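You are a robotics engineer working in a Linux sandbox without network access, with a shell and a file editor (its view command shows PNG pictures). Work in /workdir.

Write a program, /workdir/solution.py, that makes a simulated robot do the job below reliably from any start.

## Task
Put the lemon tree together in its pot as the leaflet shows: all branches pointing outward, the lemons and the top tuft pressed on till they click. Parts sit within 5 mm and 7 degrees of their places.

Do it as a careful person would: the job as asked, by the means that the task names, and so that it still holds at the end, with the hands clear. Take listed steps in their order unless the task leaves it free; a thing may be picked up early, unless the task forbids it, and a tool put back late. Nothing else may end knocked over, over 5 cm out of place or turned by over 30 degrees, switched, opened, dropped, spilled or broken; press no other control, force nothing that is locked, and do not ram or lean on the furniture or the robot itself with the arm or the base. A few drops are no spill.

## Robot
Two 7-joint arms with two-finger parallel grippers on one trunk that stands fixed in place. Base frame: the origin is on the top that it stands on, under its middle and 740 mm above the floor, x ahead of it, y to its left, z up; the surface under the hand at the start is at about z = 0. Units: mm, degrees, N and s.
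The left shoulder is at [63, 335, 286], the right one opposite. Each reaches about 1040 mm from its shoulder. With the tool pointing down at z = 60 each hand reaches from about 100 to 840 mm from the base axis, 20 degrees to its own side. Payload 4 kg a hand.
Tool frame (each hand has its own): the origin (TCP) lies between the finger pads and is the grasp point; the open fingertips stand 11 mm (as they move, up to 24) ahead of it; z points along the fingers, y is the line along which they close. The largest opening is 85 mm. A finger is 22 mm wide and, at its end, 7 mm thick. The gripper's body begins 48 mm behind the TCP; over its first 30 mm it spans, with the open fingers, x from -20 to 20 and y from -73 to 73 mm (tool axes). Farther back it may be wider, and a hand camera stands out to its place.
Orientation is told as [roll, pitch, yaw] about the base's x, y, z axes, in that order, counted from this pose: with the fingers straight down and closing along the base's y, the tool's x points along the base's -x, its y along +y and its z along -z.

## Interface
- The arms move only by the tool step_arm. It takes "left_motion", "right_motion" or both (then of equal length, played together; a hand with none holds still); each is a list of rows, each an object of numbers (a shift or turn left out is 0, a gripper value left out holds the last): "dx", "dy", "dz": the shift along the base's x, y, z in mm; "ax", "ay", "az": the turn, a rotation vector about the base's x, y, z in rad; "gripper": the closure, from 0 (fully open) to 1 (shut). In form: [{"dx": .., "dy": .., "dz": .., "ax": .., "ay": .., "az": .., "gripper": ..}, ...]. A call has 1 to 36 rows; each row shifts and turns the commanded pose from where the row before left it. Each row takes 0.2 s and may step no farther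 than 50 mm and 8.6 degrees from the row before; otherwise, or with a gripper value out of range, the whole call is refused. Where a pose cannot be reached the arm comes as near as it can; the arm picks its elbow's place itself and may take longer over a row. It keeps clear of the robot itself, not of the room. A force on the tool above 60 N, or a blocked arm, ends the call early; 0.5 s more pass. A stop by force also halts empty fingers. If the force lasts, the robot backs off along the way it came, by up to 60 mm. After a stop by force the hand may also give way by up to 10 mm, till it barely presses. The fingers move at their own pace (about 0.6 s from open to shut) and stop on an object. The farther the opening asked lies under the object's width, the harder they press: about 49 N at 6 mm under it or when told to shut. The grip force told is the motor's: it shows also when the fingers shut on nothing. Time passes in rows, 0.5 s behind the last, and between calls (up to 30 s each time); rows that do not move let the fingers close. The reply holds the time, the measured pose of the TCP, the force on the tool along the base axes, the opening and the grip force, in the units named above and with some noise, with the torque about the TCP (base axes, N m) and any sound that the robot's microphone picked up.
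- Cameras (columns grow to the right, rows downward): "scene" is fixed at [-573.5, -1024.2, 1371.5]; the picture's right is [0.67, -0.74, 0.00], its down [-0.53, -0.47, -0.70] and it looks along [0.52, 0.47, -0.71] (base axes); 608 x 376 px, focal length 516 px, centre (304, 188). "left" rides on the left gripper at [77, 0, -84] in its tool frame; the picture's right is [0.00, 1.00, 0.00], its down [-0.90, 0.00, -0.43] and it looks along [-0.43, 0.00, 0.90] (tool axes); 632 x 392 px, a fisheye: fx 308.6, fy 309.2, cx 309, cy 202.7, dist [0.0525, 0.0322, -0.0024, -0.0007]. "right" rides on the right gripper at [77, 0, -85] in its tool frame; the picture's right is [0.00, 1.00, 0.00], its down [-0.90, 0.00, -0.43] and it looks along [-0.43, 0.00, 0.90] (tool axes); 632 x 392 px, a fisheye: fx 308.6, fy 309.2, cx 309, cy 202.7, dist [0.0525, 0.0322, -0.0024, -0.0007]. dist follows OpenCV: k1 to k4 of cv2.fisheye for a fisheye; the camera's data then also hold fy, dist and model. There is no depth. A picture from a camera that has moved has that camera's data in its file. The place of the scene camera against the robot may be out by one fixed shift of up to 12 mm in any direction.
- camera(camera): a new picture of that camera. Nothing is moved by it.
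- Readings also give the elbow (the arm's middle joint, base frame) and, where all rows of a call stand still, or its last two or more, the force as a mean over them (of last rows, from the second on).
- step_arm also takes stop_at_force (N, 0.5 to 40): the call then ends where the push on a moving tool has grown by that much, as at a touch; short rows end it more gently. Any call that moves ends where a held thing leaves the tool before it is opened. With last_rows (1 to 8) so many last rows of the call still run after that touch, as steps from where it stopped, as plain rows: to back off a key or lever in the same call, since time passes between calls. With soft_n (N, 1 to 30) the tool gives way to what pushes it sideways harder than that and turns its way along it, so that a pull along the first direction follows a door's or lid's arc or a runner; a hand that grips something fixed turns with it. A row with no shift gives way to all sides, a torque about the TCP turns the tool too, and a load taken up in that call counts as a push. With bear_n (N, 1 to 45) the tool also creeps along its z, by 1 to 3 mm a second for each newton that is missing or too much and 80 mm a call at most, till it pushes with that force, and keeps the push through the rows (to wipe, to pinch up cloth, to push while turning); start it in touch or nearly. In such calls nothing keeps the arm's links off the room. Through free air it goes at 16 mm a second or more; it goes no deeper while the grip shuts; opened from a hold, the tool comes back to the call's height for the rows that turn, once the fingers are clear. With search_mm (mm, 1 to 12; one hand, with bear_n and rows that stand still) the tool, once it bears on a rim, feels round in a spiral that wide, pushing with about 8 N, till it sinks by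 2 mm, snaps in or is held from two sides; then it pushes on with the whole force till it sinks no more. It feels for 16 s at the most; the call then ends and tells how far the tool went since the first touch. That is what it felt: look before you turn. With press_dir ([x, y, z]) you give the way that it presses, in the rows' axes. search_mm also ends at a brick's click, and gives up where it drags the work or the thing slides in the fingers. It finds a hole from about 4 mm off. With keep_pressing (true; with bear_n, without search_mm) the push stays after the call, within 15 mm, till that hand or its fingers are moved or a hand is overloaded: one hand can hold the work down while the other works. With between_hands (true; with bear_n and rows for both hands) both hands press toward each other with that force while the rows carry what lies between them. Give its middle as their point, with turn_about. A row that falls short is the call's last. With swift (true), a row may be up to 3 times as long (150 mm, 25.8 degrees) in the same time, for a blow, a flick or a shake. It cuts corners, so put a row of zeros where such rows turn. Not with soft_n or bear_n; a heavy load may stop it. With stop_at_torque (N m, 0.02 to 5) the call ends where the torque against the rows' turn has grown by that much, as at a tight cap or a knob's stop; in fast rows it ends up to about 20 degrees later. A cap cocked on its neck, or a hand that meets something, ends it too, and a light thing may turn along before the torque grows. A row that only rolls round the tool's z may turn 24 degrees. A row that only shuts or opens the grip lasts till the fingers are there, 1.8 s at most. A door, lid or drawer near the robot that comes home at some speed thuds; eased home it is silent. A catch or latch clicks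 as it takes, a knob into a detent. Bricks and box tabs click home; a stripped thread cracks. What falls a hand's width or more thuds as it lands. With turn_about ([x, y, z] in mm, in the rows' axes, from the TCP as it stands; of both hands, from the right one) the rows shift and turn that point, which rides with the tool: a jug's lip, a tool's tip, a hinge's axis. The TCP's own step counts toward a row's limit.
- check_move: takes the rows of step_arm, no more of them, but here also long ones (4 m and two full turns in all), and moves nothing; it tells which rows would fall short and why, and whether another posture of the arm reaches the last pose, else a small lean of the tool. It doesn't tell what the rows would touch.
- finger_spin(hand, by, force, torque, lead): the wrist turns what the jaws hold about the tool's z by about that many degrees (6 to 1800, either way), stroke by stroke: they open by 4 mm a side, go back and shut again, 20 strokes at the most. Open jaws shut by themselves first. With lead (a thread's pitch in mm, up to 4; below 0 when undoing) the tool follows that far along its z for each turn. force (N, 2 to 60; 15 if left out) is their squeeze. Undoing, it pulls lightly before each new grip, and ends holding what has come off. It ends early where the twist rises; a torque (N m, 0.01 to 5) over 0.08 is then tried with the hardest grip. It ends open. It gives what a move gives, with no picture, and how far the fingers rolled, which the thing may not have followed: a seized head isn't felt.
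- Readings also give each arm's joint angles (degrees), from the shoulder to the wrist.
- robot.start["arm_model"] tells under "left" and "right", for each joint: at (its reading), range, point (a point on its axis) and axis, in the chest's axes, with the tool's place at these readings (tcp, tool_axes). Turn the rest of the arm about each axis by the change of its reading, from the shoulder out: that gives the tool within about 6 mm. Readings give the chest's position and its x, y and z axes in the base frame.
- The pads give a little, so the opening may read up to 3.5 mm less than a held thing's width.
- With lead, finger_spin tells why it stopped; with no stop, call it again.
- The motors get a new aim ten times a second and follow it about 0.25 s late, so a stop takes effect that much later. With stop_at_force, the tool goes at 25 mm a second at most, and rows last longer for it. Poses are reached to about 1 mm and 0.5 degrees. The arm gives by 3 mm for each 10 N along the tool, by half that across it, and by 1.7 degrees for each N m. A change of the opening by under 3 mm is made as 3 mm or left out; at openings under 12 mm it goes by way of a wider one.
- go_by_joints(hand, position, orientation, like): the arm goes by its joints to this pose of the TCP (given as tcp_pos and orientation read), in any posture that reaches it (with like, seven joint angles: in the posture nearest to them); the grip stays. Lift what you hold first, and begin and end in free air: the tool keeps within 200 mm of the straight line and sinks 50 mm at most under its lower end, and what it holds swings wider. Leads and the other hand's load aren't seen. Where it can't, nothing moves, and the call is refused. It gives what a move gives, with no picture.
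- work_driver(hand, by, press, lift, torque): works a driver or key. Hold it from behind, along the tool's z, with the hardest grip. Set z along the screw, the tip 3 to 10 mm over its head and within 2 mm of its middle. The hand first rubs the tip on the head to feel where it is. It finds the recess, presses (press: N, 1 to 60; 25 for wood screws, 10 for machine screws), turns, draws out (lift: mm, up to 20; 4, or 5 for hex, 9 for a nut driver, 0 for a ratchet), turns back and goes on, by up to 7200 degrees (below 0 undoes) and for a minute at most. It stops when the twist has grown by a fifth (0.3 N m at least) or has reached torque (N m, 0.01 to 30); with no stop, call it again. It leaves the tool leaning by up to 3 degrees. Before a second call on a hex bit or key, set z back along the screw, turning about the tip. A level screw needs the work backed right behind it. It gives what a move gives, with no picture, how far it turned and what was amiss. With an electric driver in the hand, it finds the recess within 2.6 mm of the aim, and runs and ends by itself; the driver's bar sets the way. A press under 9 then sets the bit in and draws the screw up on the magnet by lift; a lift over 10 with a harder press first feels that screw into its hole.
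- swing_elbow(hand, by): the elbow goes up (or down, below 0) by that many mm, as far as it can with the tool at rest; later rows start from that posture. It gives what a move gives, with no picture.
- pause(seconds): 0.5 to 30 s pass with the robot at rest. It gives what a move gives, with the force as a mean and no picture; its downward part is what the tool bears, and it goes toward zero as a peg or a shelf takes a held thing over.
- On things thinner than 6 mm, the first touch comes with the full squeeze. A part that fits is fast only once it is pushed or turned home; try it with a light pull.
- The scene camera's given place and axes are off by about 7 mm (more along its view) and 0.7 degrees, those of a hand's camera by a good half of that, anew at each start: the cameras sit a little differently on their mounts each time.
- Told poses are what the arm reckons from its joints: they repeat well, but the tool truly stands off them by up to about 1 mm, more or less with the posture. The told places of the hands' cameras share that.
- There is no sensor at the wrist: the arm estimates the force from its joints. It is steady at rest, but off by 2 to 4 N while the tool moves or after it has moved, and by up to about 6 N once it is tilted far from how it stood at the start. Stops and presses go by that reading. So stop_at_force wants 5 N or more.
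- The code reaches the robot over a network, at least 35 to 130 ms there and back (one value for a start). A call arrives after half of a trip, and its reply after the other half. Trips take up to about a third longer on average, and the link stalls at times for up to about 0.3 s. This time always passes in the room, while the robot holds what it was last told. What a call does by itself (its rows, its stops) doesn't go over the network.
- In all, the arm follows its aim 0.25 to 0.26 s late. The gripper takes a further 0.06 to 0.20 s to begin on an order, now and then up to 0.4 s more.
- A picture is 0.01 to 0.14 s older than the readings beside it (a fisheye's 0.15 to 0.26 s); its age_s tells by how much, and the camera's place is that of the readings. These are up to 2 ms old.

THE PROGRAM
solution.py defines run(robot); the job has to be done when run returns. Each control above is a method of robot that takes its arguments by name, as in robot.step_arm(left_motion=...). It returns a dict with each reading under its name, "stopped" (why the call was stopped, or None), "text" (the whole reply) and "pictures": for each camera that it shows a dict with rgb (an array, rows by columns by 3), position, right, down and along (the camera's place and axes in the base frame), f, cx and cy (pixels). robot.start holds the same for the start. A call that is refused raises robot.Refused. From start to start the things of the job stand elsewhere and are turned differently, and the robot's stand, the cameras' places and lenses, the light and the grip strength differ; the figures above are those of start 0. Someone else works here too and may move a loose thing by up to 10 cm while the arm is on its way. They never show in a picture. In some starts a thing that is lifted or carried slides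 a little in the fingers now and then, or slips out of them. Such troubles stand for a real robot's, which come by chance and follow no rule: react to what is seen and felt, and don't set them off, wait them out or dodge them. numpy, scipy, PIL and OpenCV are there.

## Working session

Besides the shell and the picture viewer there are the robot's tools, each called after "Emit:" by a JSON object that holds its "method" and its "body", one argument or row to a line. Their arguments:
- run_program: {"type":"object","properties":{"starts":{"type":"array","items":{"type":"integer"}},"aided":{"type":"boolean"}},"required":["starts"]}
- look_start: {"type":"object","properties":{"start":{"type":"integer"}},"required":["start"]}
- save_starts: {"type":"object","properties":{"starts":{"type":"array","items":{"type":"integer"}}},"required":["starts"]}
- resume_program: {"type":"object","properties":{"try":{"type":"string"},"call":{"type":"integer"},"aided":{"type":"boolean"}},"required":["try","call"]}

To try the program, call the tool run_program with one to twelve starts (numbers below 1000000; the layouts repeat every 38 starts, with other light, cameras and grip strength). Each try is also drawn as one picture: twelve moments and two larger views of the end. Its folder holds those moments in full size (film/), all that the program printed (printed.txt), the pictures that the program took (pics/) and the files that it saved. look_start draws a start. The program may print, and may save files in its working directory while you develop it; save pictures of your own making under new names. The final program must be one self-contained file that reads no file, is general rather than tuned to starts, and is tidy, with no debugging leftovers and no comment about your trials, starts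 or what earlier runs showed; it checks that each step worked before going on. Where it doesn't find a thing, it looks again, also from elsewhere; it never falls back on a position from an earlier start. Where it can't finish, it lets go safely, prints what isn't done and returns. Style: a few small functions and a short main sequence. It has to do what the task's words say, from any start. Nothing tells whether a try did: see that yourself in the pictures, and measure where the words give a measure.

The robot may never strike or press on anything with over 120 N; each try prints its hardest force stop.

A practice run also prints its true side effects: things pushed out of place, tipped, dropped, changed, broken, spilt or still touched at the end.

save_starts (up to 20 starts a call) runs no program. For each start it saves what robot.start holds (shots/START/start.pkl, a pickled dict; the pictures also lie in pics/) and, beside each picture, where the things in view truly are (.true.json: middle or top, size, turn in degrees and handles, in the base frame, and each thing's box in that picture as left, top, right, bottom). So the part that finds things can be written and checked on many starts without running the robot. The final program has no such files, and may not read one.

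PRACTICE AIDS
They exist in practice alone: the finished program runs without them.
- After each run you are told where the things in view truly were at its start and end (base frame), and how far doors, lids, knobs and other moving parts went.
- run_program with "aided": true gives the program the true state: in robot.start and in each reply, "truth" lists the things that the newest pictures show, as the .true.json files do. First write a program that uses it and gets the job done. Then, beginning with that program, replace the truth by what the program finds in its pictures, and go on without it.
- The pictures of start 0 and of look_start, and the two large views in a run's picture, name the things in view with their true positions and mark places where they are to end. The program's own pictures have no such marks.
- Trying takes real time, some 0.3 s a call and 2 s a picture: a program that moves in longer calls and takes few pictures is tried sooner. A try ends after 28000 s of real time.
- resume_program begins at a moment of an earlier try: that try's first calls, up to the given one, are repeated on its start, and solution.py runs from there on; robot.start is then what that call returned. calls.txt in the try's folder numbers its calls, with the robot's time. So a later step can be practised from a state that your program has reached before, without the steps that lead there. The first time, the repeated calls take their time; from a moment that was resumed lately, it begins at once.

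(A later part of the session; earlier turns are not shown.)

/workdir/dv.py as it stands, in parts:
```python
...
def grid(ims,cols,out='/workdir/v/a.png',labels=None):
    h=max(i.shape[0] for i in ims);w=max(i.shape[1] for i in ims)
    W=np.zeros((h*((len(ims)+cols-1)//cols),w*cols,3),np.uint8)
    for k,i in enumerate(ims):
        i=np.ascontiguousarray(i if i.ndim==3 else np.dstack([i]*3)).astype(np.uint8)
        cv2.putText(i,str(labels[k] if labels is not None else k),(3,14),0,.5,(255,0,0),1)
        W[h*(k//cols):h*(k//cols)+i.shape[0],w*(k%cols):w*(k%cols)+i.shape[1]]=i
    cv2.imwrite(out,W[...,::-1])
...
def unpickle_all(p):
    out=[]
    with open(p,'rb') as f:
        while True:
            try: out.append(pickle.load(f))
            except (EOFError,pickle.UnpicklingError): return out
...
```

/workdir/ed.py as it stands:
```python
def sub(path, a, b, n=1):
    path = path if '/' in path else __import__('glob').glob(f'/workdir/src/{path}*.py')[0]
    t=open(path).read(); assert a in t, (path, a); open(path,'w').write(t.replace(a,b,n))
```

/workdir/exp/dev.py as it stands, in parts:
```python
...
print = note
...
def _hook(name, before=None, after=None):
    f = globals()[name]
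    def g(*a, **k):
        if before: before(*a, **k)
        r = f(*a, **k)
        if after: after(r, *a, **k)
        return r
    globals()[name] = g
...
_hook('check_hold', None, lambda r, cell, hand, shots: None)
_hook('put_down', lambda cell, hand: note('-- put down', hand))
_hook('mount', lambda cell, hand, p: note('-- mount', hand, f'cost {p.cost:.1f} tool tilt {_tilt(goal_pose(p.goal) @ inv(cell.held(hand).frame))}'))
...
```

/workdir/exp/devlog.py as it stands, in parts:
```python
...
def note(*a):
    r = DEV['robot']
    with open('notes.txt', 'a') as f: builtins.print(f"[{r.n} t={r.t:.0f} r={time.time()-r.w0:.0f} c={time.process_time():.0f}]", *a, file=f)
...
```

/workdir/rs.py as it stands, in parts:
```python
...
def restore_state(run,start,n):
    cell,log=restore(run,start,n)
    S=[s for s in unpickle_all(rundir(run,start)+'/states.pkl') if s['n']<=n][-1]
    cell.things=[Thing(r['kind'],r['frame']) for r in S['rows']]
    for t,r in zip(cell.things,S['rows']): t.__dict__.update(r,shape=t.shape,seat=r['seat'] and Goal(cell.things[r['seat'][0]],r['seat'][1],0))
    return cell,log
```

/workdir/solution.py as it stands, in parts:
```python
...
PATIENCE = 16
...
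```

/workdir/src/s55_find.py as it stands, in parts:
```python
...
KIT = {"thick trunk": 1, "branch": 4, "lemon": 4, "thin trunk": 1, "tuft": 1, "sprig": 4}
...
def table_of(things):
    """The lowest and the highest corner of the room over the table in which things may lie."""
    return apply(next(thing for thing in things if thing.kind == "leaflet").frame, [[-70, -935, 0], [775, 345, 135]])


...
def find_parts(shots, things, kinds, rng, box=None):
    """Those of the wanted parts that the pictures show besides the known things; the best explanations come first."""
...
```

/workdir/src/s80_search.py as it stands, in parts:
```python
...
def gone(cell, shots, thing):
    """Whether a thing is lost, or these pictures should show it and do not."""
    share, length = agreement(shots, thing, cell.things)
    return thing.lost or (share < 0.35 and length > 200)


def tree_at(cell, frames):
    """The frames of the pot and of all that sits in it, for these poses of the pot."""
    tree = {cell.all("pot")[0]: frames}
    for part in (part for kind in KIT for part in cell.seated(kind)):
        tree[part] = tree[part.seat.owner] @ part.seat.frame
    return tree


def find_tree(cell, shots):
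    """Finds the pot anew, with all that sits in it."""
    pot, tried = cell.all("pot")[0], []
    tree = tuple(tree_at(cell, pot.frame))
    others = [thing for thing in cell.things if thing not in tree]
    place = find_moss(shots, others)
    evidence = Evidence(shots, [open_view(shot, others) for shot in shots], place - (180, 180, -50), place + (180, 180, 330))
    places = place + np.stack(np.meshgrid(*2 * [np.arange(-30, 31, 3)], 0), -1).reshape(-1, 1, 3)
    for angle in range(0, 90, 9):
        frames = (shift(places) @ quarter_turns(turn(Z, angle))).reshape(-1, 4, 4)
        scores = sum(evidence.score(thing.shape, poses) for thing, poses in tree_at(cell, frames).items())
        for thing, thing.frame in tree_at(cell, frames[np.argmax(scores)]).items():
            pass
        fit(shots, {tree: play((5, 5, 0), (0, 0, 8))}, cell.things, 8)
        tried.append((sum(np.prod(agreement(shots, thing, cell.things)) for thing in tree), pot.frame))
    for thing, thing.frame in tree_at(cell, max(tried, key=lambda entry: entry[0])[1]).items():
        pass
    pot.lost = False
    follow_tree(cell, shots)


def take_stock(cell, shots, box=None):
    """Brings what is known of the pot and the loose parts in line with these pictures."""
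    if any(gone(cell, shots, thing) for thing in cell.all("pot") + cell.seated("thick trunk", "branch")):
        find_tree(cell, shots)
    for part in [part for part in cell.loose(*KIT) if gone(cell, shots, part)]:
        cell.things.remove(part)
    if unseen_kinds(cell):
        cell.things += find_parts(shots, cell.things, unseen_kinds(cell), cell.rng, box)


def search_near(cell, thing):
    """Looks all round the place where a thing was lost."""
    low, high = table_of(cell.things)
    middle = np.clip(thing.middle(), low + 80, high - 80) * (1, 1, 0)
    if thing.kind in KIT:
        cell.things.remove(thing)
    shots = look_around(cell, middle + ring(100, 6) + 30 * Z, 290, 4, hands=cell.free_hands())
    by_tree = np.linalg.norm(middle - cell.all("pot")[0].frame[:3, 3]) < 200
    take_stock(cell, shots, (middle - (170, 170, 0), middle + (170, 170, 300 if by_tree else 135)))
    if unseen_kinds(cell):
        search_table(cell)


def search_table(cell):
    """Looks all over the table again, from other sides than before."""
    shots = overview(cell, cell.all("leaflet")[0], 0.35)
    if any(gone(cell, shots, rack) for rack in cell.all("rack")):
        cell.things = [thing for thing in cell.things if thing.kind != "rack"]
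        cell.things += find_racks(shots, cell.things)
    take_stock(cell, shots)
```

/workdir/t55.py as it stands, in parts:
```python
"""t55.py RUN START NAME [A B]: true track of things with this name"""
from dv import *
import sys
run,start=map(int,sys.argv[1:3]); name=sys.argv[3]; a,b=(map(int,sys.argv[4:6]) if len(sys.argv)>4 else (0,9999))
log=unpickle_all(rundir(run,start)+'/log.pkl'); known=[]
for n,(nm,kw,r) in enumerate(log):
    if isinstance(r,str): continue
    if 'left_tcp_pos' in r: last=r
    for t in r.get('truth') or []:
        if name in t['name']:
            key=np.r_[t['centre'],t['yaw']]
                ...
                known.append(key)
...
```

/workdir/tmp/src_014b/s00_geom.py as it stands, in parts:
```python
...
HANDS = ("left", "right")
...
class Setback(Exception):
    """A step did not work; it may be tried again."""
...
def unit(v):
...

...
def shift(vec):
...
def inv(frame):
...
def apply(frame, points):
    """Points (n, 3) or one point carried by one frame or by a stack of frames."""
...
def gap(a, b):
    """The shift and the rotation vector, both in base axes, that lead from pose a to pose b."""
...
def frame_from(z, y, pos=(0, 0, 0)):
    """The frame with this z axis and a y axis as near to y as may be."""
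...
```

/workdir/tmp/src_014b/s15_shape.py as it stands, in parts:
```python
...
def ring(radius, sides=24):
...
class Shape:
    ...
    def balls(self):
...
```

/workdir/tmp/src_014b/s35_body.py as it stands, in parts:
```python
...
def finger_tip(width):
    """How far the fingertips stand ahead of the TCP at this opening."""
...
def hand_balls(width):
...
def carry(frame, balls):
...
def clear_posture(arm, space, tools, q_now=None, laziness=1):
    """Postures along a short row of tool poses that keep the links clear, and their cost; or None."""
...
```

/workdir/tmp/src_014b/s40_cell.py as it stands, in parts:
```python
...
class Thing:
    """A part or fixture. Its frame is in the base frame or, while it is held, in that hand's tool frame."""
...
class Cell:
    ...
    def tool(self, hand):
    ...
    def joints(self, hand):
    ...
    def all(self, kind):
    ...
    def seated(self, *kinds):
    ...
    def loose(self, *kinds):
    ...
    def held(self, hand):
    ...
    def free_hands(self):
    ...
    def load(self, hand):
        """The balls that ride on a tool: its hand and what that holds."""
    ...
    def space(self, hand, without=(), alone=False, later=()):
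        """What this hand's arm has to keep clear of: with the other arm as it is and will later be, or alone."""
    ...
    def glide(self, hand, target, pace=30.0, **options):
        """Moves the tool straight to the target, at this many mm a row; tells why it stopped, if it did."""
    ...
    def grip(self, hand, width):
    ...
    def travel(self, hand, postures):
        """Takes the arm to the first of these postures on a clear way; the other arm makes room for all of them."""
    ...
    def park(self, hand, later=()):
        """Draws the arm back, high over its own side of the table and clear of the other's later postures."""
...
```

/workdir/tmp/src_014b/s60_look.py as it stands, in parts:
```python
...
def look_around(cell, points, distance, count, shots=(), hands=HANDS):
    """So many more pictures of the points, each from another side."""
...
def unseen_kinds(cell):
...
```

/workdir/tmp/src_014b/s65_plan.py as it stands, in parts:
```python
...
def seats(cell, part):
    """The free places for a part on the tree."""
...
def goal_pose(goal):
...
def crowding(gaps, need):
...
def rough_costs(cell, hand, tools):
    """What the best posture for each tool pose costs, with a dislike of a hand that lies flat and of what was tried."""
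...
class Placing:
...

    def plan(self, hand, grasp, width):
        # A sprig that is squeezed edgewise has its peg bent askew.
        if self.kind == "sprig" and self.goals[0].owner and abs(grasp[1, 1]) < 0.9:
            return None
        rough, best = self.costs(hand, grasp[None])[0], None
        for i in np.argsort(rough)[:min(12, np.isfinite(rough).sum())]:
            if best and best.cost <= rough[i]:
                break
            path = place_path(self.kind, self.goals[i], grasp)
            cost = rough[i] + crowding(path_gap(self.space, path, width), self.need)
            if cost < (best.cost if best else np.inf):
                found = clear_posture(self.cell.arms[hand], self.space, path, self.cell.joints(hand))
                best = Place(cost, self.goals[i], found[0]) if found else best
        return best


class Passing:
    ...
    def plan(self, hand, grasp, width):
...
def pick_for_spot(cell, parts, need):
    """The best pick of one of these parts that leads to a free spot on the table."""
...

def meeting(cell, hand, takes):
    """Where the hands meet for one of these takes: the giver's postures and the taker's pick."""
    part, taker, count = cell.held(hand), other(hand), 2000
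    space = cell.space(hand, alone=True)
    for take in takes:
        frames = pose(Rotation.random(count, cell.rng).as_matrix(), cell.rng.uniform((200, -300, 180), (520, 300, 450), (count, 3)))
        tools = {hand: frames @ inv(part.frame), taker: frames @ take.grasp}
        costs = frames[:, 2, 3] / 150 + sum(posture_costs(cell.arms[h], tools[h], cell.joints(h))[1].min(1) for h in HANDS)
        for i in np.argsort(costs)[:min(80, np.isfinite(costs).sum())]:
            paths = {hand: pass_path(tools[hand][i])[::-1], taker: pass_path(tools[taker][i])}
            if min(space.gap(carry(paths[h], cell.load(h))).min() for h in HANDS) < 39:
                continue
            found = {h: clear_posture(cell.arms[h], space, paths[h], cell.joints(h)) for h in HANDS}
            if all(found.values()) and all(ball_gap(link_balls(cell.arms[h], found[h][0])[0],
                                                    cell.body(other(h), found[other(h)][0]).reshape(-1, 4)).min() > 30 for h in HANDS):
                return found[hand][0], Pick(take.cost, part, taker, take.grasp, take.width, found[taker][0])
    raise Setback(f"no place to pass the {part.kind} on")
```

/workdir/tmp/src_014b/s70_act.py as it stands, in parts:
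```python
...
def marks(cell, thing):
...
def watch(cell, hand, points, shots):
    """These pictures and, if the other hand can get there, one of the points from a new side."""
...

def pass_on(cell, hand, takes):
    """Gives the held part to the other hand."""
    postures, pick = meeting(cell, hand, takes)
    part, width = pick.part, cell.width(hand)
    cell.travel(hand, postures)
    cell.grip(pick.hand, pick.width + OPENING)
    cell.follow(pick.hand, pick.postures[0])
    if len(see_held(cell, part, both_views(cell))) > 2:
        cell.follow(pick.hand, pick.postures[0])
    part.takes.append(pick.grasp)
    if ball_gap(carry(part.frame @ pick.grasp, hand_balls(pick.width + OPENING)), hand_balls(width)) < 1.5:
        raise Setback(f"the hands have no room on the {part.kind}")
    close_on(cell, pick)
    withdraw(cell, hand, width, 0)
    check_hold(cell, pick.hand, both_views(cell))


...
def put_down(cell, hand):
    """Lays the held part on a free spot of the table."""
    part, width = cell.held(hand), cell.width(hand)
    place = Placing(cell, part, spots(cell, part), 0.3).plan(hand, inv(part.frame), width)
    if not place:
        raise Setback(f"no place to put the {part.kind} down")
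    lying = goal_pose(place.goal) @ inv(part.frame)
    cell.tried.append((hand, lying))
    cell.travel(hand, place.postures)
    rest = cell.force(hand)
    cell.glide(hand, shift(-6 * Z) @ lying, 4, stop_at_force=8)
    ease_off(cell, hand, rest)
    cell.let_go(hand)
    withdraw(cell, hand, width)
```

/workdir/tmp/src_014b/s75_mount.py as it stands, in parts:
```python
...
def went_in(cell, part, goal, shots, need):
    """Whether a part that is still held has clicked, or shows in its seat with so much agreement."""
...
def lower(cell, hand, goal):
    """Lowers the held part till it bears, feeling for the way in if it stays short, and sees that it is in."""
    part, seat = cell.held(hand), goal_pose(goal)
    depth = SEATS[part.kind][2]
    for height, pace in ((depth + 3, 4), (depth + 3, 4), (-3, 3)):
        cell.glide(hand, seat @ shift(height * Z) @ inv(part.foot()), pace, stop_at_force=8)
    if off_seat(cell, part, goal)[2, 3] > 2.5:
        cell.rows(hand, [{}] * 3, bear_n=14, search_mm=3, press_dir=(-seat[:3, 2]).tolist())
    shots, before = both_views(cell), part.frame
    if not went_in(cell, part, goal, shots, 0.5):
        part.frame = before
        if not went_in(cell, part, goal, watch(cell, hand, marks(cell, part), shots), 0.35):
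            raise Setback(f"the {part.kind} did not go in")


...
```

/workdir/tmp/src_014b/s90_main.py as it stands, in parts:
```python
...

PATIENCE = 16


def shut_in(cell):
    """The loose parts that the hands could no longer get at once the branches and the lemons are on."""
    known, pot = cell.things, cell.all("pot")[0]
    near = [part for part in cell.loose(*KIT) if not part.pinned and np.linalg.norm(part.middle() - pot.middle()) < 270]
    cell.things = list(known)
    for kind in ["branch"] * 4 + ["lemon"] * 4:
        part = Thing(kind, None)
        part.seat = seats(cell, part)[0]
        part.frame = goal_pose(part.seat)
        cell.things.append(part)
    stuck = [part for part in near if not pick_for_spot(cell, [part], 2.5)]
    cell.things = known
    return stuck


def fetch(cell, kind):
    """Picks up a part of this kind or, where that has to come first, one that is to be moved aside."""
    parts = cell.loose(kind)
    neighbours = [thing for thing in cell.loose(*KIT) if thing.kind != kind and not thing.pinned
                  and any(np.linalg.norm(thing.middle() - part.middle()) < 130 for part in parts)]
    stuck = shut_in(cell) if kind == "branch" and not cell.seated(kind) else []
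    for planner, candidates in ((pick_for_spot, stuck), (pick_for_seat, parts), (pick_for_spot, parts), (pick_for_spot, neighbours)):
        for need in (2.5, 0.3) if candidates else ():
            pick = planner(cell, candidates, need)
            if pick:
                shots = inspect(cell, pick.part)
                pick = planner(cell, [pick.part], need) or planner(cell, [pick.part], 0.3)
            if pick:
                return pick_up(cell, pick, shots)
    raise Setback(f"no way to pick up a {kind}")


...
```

```bash
cd /workdir && export OMP_NUM_THREADS=1 OPENBLAS_NUM_THREADS=1; cat > p.py <<'E'
from ed import sub
sub('s80','''def find_tree(cell, shots):''','''def move_tree(cell, frame):
    for thing, placed in tree_at(cell, frame).items():
        thing.frame = placed


def find_tree(cell, shots):''')
sub('s80','''        for thing, thing.frame in tree_at(cell, frames[np.argmax(scores)]).items():
            pass
''','''        move_tree(cell, frames[np.argmax(scores)])
''')
sub('s80','''    for thing, thing.frame in tree_at(cell, max(tried, key=lambda entry: entry[0])[1]).items():
        pass
''','''    move_tree(cell, max(tried, key=lambda entry: entry[0])[1])
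''')
t=open('src/s80_search.py').read()
a=t.index('def take_stock'); b=t.index('def search_table')
t=t[:a]+'''def take_stock(cell, shots, box=None):
    """Brings what is known of the tree and the loose parts in line with these pictures."""
    for part in [part for part in cell.loose(*KIT) if gone(cell, shots, part)]:
        cell.things.remove(part)
    if any(gone(cell, shots, thing) for thing in cell.all("pot") + cell.seated("thick trunk", "branch")):
        find_tree(cell, shots)
    if unseen_kinds(cell):
        cell.things += find_parts(shots, cell.things, unseen_kinds(cell), cell.rng, box)


def stand_back(cell, hand, thing):
    """Lifts a hand straight up from where a thing was lost, as far as there is room; a laden hand is then parked."""
    path = shift(np.outer(np.arange(10, 101, 10), Z)) @ cell.tool(hand)
    clear = np.minimum.accumulate(cell.space(hand, [thing]).gap(carry(path, cell.load(hand)))) > 3
    if clear[0] and np.linalg.norm(path[0, :3, 3] - thing.middle()) < 350:
        cell.glide(hand, path[clear][-1], 10, stop_at_force=15)
    if cell.held(hand):
        cell.park(hand)


def search_near(cell, thing):
    """Looks all round the place where a thing was lost and, if that does not do, all over the table."""
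    low, high = table_of(cell.things)
    middle = np.clip(thing.middle(), low + 80, high - 80) * (1, 1, 0)
    by_tree = np.linalg.norm(middle - cell.all("pot")[0].frame[:3, 3]) < 200
    for hand in HANDS:
        with contextlib.suppress(NoWay):
            stand_back(cell, hand, thing)
    with contextlib.suppress(NoWay):
        shots = look_around(cell, middle + ring(100, 6) + 30 * Z, 290, 4, hands=cell.free_hands())
        take_stock(cell, shots, (middle - (170, 170, 0), middle + (170, 170, 300 if by_tree else 135)))
    if unseen_kinds(cell) or any(thing.lost for thing in cell.things):
        search_table(cell)


'''+t[b:]
open('src/s80_search.py','w').write(t)

sub('s75','''        if not went_in(cell, part, goal, watch(cell, hand, marks(cell, part), shots), 0.35):
''','''        if not went_in(cell, part, goal, watch(cell, hand, marks(cell, part), shots), 0.35):
            cell.all("pot")[0].lost = part.tries % 3 == 2
''')
sub('s65','''    def plan(self, hand, grasp, width):
        # A sprig''','''    def plan(self, hand, grasp, width, tries=12):
        # A sprig''')
sub('s65','min(12, np.isfinite(rough).sum())','min(tries, np.isfinite(rough).sum())')
sub('s70','.plan(hand, inv(part.frame), width)\n    if not place:\n        raise Setback(f"no place','.plan(hand, inv(part.frame), width, 200)\n    if not place:\n        raise Setback(f"no place')
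sub('s65','''def meeting(cell''','''def plan_push(cell, part, count=8000):
    """How shut fingers can best push a part toward open ground: the hand, its postures and its path; or None."""
    around, everything = (cell.space("left", without, alone=True) for without in ([part], []))
    middle, (low, high), rng = part.middle() * (1, 1, 0), table_of(cell.things), cell.rng
    ways = unit(rng.normal(size=(count, 3)) * (1, 1, 0))
    tips = frame_from(rng.normal(size=(count, 3)) - Z, rng.normal(size=(count, 3)), middle + rng.uniform(5, 13, (count, 1)) * Z)
    along = np.c_[rng.uniform(-80, -15, count), np.full((count, 3), (-10, 15, 40))]
    stroke = shift(along[..., None] * ways[:, None]) @ (tips @ shift(-finger_tip(0) * Z))[:, None]
    paths = np.concatenate([stroke[:, :1] @ shift(np.outer([-80, -40], Z)), stroke, stroke[:, -1:] @ shift(-60 * Z)], 1)
    goals = middle + 70 * ways
    costs = -around.gap(np.c_[goals + 80 * Z, np.zeros(count)][:, None], 80) / 4
    good = (tips[:, 2, 2] < -0.2) & ((goals > low + 50) & (goals < high - 30))[:, :2].all(1)
    good &= around.gap(carry(shift(15 * ways) @ part.frame, part.shape.balls[::4]) * (1, 1, 1, 0), 5) > 0.5
    for k in range(paths.shape[1]):
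        gaps = (everything if k < 3 else around).gap(carry(paths[good, k], hand_balls(0)), 10)
        costs[good] += crowding(gaps, 1.5) / 4
        good &= np.isfinite(costs)
    choices = [(cost, i, hand) for hand in HANDS if good.any()
               for cost, i in zip(costs[good] + rough_costs(cell, hand, paths[good, 2]), np.flatnonzero(good))]
    for _, i, hand in sorted(choices)[:100]:
        found = clear_posture(cell.arms[hand], everything, paths[i], cell.joints(hand))
        if found:
            return hand, found[0], paths[i]
    return None


def meeting(cell''')
sub('s70','''def pass_on(''','''def push_out(cell, part):
    """Pushes a part that no hand can get round toward open ground; it then has to be found anew."""
    push = plan_push(cell, part)
    if not push:
        raise Setback(f"no way to get at a {part.kind}")
    hand, postures, path = push
    cell.grip(hand, 0)
    cell.travel(hand, postures)
    part.lost = True
    if not cell.glide(hand, path[2], 8, stop_at_force=8):
        cell.glide(hand, path[-2], 5, stop_at_force=8)
    cell.glide(hand, cell.tool(hand) @ shift(-60 * Z), 10)


def pass_on(''')
sub('s90','''    raise Setback(f"no way to pick up a {kind}")
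''','''    push_out(cell, parts[cell.rng.integers(len(parts))])
''')
sub('s90','PATIENCE = 16','PATIENCE = 30')
E
PYTHONPATH=. python3 p.py; cat > t62.py <<'E'
from rs import *
np.set_printoptions(precision=1,suppress=True,linewidth=170)
ims=[]
for start,n,kind in ((38,589,'lemon'),(79,645,'lemon'),(45,1083,'sprig'),(40,881,'tuft')):
    cell,log=restore_state(14,start,n); part=cell.loose(kind)[0]; pot=cell.all('pot')[0]
    t0=time.time(); r=plan_push(cell,part)
    print(start,kind,part.middle(),'pot',pot.frame[:3,3],r and (r[0],r[2][2,:3,2],r[2][2,:3,3],r[2][-2,:3,3]),round(time.time()-t0,1))
    im=np.full((400,400,3),255,np.uint8); c=pot.frame[:2,3]; f=lambda p:((c-p[:,:2])[:,::-1]*.8+200).astype(int)
    for t in cell.things+[part]:
        q=f(apply(t.frame,t.shape.points)); k=((q>=0)&(q<400)).all(1)
        im[q[k,1],q[k,0]]=(0,0,255) if t is part else (0,150,0) if t.seat else (120,120,120)
    for k,col in ((2,(255,0,0)),(-2,(255,150,0))) if r else ():
        B=carry(r[2][k],hand_balls(0))
        for b,p in zip(B,f(B[:,:3])): cv2.circle(im,tuple(map(int,p)),max(1,int(b[3]*.8)),col,1)
    ims.append(im)
grid(ims,4)
E
python3 t62.py
```

```text
38 lemon [431.8 -74.7  22.7] pot [ 400.3 -151.6    0. ] ('left', array([-0.1, -0.7, -0.7]), array([379.1, -68.1,  27.6]), array([472.7, -47.8,  27.6])) 7.5
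79 lemon [409.7 109.7  23. ] pot [415.6   8.3  -0. ] ('left', array([-0.3, -0.6, -0.7]), array([348.2, 116.2,  30.7]), array([456.7, 129.5,  30.7])) 9.0
45 sprig [425.7 215.6  31.4] pot [351.4 223.3   0.5] ('left', array([-0.4, -0.7, -0.6]), array([412.2, 282.8,  25.4]), array([452.6, 195.7,  25.4])) 7.4
40 tuft [751.3 101.5  12.3] pot [590.1  77.1  -0.8] None 2.0
```

View /workdir/v/a.png

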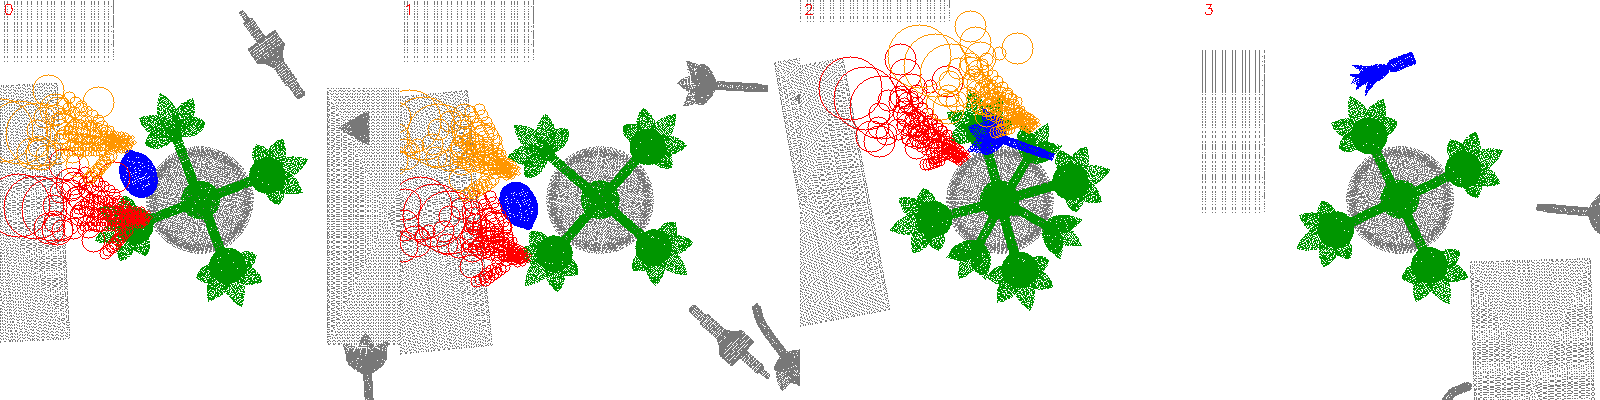

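```bash
cd /workdir && export OMP_NUM_THREADS=1 OPENBLAS_NUM_THREADS=1; cat > t63.py <<'E'
from rs import *
np.set_printoptions(precision=1,suppress=True,linewidth=170)
cell,log=restore_state(14,40,881); part=cell.loose('tuft')[0]
print(cell.corner, cell.all('leaflet')[0].frame[:3,3], table_of(cell.things), part.frame)
P=apply(part.frame,part.shape.points); print(P.min(0),P.max(0))
E
python3 t63.py; python3 t55.py 14 40 tuft | cut -c1-150; ls runs/014_start40/film
```

```text
[ 783. 1080.] [ -5. 460.   0.] [[ -75. -475.    0.]
 [ 770.  805.  135.]] [[ -0.8  -0.4  -0.4 768.4]
 [ -0.3  -0.2   0.9  59.7]
 [ -0.5   0.9   0.1   9. ]
 [  0.    0.    0.    1. ]]
[720.9  57.6   0.7] [774.8 139.3  38. ]
0 start leaf tuft [464.0, -47.0, 72.0] yaw -88.0 tilt 0 | L [463. 513. 318.] R [374.  42. 251.]
853 step_arm leaf tuft [463.0, -47.0, 72.0] yaw -91.0 tilt 1 | L [281. 419. 440.] R [470. -57.  61.]
854 step_arm leaf tuft [464.0, -47.0, 127.0] yaw -91.0 tilt 2 | L [281. 419. 440.] R [471. -58. 116.]
861 go_by_joints leaf tuft [645.0, -65.0, 322.0] yaw -129.0 tilt 8 | L [387. -67. 145.] R [644. -78. 312.]
862 go_by_joints leaf tuft [623.0, 14.0, 333.0] yaw -127.0 tilt 4 | L [387. -67. 145.] R [622.   1. 322.]
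863 step_arm leaf tuft [722.0, 84.0, 11.0] yaw 15.0 tilt 84 | L [387. -67. 145.] R [622.   1. 322.]
864 pause leaf tuft [748.0, 97.0, 9.0] yaw 20.0 tilt 85 | L [387. -67. 145.] R [622.   1. 322.]
00_0s.png
01_45s.png
02_95s.png
03_192s.png
04_297s.png
05_426s.png
06_657s.png
07_858s.png
08_1055s.png
09_1297s.png
10_1517s.png
11_1816s.png
```

```bash
cd /workdir && export OMP_NUM_THREADS=1 OPENBLAS_NUM_THREADS=1; cat > p.py <<'E'
from ed import sub
sub('s65','((goals > low + 50) & (goals < high - 30))[:, :2].all(1)','((goals > np.minimum(low + 50, middle)) & (goals < np.maximum(high - 30, middle)))[:, :2].all(1)')
E
PYTHONPATH=. python3 p.py; python3 t62.py
```

```text
38 lemon [431.8 -74.7  22.7] pot [ 400.3 -151.6    0. ] ('left', array([-0.1, -0.7, -0.7]), array([379.1, -68.1,  27.6]), array([472.7, -47.8,  27.6])) 7.5
79 lemon [409.7 109.7  23. ] pot [415.6   8.3  -0. ] ('left', array([-0.3, -0.6, -0.7]), array([348.2, 116.2,  30.7]), array([456.7, 129.5,  30.7])) 8.7
45 sprig [425.7 215.6  31.4] pot [351.4 223.3   0.5] ('left', array([-0.4, -0.7, -0.6]), array([412.2, 282.8,  25.4]), array([452.6, 195.7,  25.4])) 7.2
40 tuft [751.3 101.5  12.3] pot [590.1  77.1  -0.8] None 2.0
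```

```bash
cd /workdir && export OMP_NUM_THREADS=1 OPENBLAS_NUM_THREADS=1; cat > t63.py <<'E'
from rs import *
import inspect as I
np.set_printoptions(precision=1,suppress=True,linewidth=170)
cell,log=restore_state(14,40,881); part=cell.loose('tuft')[0]
src=I.getsource(P.plan_push).replace("        good &= np.isfinite(costs)\n","        good &= np.isfinite(costs); print(k,good.sum())\n").replace("    for k in range(paths","    print(good.sum())\n    for k in range(paths").replace("    for _, i, hand in sorted","    print(len(choices),[(round(c[0],1),c[2],paths[c[1],2,:3,2]) for c in sorted(choices)[:5]])\n    for _, i, hand in sorted")
exec(src); print(plan_push(cell,part,30000) is not None)
E
python3 t63.py
```

```text
11601
0 97
1 22
2 2
3 0
4 0
5 0
6 0
0 []
False
```

```bash
cd /workdir && export OMP_NUM_THREADS=1 OPENBLAS_NUM_THREADS=1; cat > t64.py <<'E'
from rs import *
import glob,re
np.set_printoptions(precision=1,suppress=True,linewidth=170)
seen=set()
for d in sorted(glob.glob('runs/01[1-4]_start*'),reverse=True):
    run,start=map(int,re.findall(r'\d+',d))
    if start%38 in seen or start%38%2!=int(sys.argv[1]): continue
    S=[s for s in unpickle_all(d+'/states.pkl') if s['kind']=='branch']
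    if not S: continue
    seen.add(start%38)
    try: cell,log=restore_state(run,start,S[0]['n'])
    except Exception as e: print(d,e); continue
    known, pot = cell.things, cell.all("pot")[0]
    near = [part for part in cell.loose(*KIT) if not part.pinned and np.linalg.norm(part.middle() - pot.middle()) < 270]
    c0=[pick_for_spot(cell,[p],2.5) for p in near]
    cell.things = list(known)
    for kind in ["branch"] * 4 + ["lemon"] * 4:
        part = Thing(kind, None); part.seat = seats(cell, part)[0]; part.frame = goal_pose(part.seat); cell.things.append(part)
    c1=[pick_for_spot(cell,[p],2.5) for p in near]
    f=lambda c:c and round(float(c.cost),1)
    print(start,pot.frame[:2,3],[(p.kind,int(np.linalg.norm((p.middle()-pot.middle())[:2])),f(a),f(b)) for p,a,b in zip(near,c0,c1)],flush=True)
E
(python3 t64.py 0 > tmp/a.txt 2>&1 &) ; python3 t64.py 1 > tmp/b.txt 2>&1; sleep 20; cat tmp/a.txt tmp/b.txt
```

```text
94 [339.1 254.8] [('sprig', 231, 1.2, 1.2), ('sprig', 260, 1.1, 1.1), ('thin trunk', 249, 3.6, 3.6)]
90 [462.2 -54. ] [('branch', 209, 1.9, 1.9), ('sprig', 176, 1.7, 2.1)]
54 [329.1 -35.6] [('thin trunk', 145, 4.3, 5.4), ('sprig', 191, 3.6, 3.6)]
40 [590.1  77.1] [('thin trunk', 236, 5.0, 5.0), ('sprig', 233, 1.3, 1.3)]
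38 [ 400.3 -151.6] [('thin trunk', 203, 5.5, 5.5), ('branch', 191, 1.8, 1.9)]
6 [ 374.8 -123.9] [('branch', 203, 1.8, 2.8), ('sprig', 195, 1.7, 1.6), ('sprig', 138, 10.5, None), ('sprig', 223, 1.8, 3.4)]
48 [381.9  62.1] [('branch', 162, 1.9, 2.0), ('thin trunk', 238, 5.1, 5.1)]
12 [ 238.7 -199.3] [('branch', 234, 2.4, None), ('thin trunk', 171, 14.4, 14.4)]
8 [ 541.1 -147.5] [('branch', 204, 1.7, 1.7), ('sprig', 185, 1.6, 1.6)]
4 [ 440.1 -301. ] [('thin trunk', 154, 4.7, 7.3), ('sprig', 170, 1.9, 2.0), ('branch', 217, 2.1, 2.2), ('sprig', 222, 1.9, 1.9)]
81 [ 357.9 -107.3] [('thin trunk', 160, 4.3, 5.2), ('branch', 200, 1.9, 3.4), ('sprig', 242, 1.6, 1.6)]
79 [415.6   8.3] [('branch', 192, 1.7, 1.9), ('thin trunk', 242, 5.3, 5.3), ('sprig', 205, 1.5, 1.5)]
77 [308.8 -50. ] [('thin trunk', 125, 4.5, 8.3), ('sprig', 254, 1.9, 1.9)]
49 [ 569.6 -285.8] [('sprig', 182, 1.4, 1.4)]
45 [351.4 223.3] [('branch', 172, 1.7, 3.9), ('thin trunk', 218, 4.4, 4.4), ('sprig', 173, 1.3, 1.2)]
47 [387.8 175.9] [('thin trunk', 192, 3.6, 3.7), ('sprig', 247, 1.3, 1.3)]
19 [384.  131.1] [('sprig', 151, 1.3, 2.7), ('sprig', 124, 8.2, 11.4), ('branch', 254, 1.5, 1.5)]
17 [435.9  91.9] [('sprig', 186, 1.3, 1.3)]
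15 [ 481.1 -190.4] [('branch', 181, 1.3, 1.3), ('sprig', 235, 1.1, 1.1)]
13 [312.9 302.6] [('thin trunk', 155, 3.8, 5.3), ('sprig', 178, 5.2, 6.4), ('sprig', 242, 1.5, 1.5)]
```

```bash
cd /workdir && export OMP_NUM_THREADS=1 OPENBLAS_NUM_THREADS=1; cat > p.py <<'E'
from ed import sub
t=open('src/s90_main.py').read()
a=t.index('def shut_in'); b=t.index('def fetch')
t=t[:a]+'''def shut_in(cell):
    """The loose parts that the hands could hardly get at once the branches and the lemons are on."""
    known, pot = cell.things, cell.all("pot")[0]
    near = [part for part in cell.loose(*KIT) if not part.pinned and np.linalg.norm(part.middle() - pot.middle()) < 270]

    def costs():
        return [pick.cost if pick else np.inf for pick in (pick_for_spot(cell, [part], 2.5) for part in near)]

    before, cell.things = costs(), list(known)
    for kind in ["branch"] * 4 + ["lemon"] * 4:
        part = Thing(kind, None)
        part.seat = seats(cell, part)[0]
        part.frame = goal_pose(part.seat)
        cell.things.append(part)
    after, cell.things = costs(), known
    return [part for part, now, later in zip(near, before, after) if later >= now + 3]


'''+t[b:]
open('src/s90_main.py','w').write(t)
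sub('exp/dev.py',"_hook('put_down',","_hook('push_out', lambda cell, part: note('-- push', part.kind, part.middle().round()))\n_hook('find_tree', None, lambda r, cell, shots: note(' tree at', cell.all('pot')[0].frame[:3, 3].round()))\n_hook('put_down',")
E
PYTHONPATH=. python3 p.py; python3 build.py exp/devlog.py exp/dev.py exp/faults.py; for s in 38 79 45; do grep -n "no way to pick" -B1 runs/014_start$s/notes.txt | head -2 | cut -c1-100; done; sed -n 585,592p runs/014_start38/calls.txt | cut -c1-150; grep -c REFUSED runs/014_start38/notes.txt
```

```text
162-[589 t=1047 r=1383 c=216] == fetch lemon
163:[589 t=1047 r=1399 c=226] Trying again, as no way to pick up a lemon.
174-[645 t=1080 r=1314 c=210] == fetch lemon
175:[645 t=1080 r=1334 c=220] Trying again, as no way to pick up a lemon.
311-[1083 t=1917 r=2533 c=441] == fetch sprig
312:[1083 t=1917 r=2543 c=452] Trying again, as no way to pick up a sprig.
585 1044.4 s step_arm
586 1045.5 s pause
587 1045.6 s camera
588 1046.7 s pause
589 1046.8 s camera
590 1079.3 s go_by_joints
591 1081.2 s go_by_joints
592 1083.2 s step_arm
0
```

```bash
cd /workdir && cp -r src tmp/src_015
python3 -c "import ast;ast.parse(open('solution.py').read())"
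```

```text
(no output)
```

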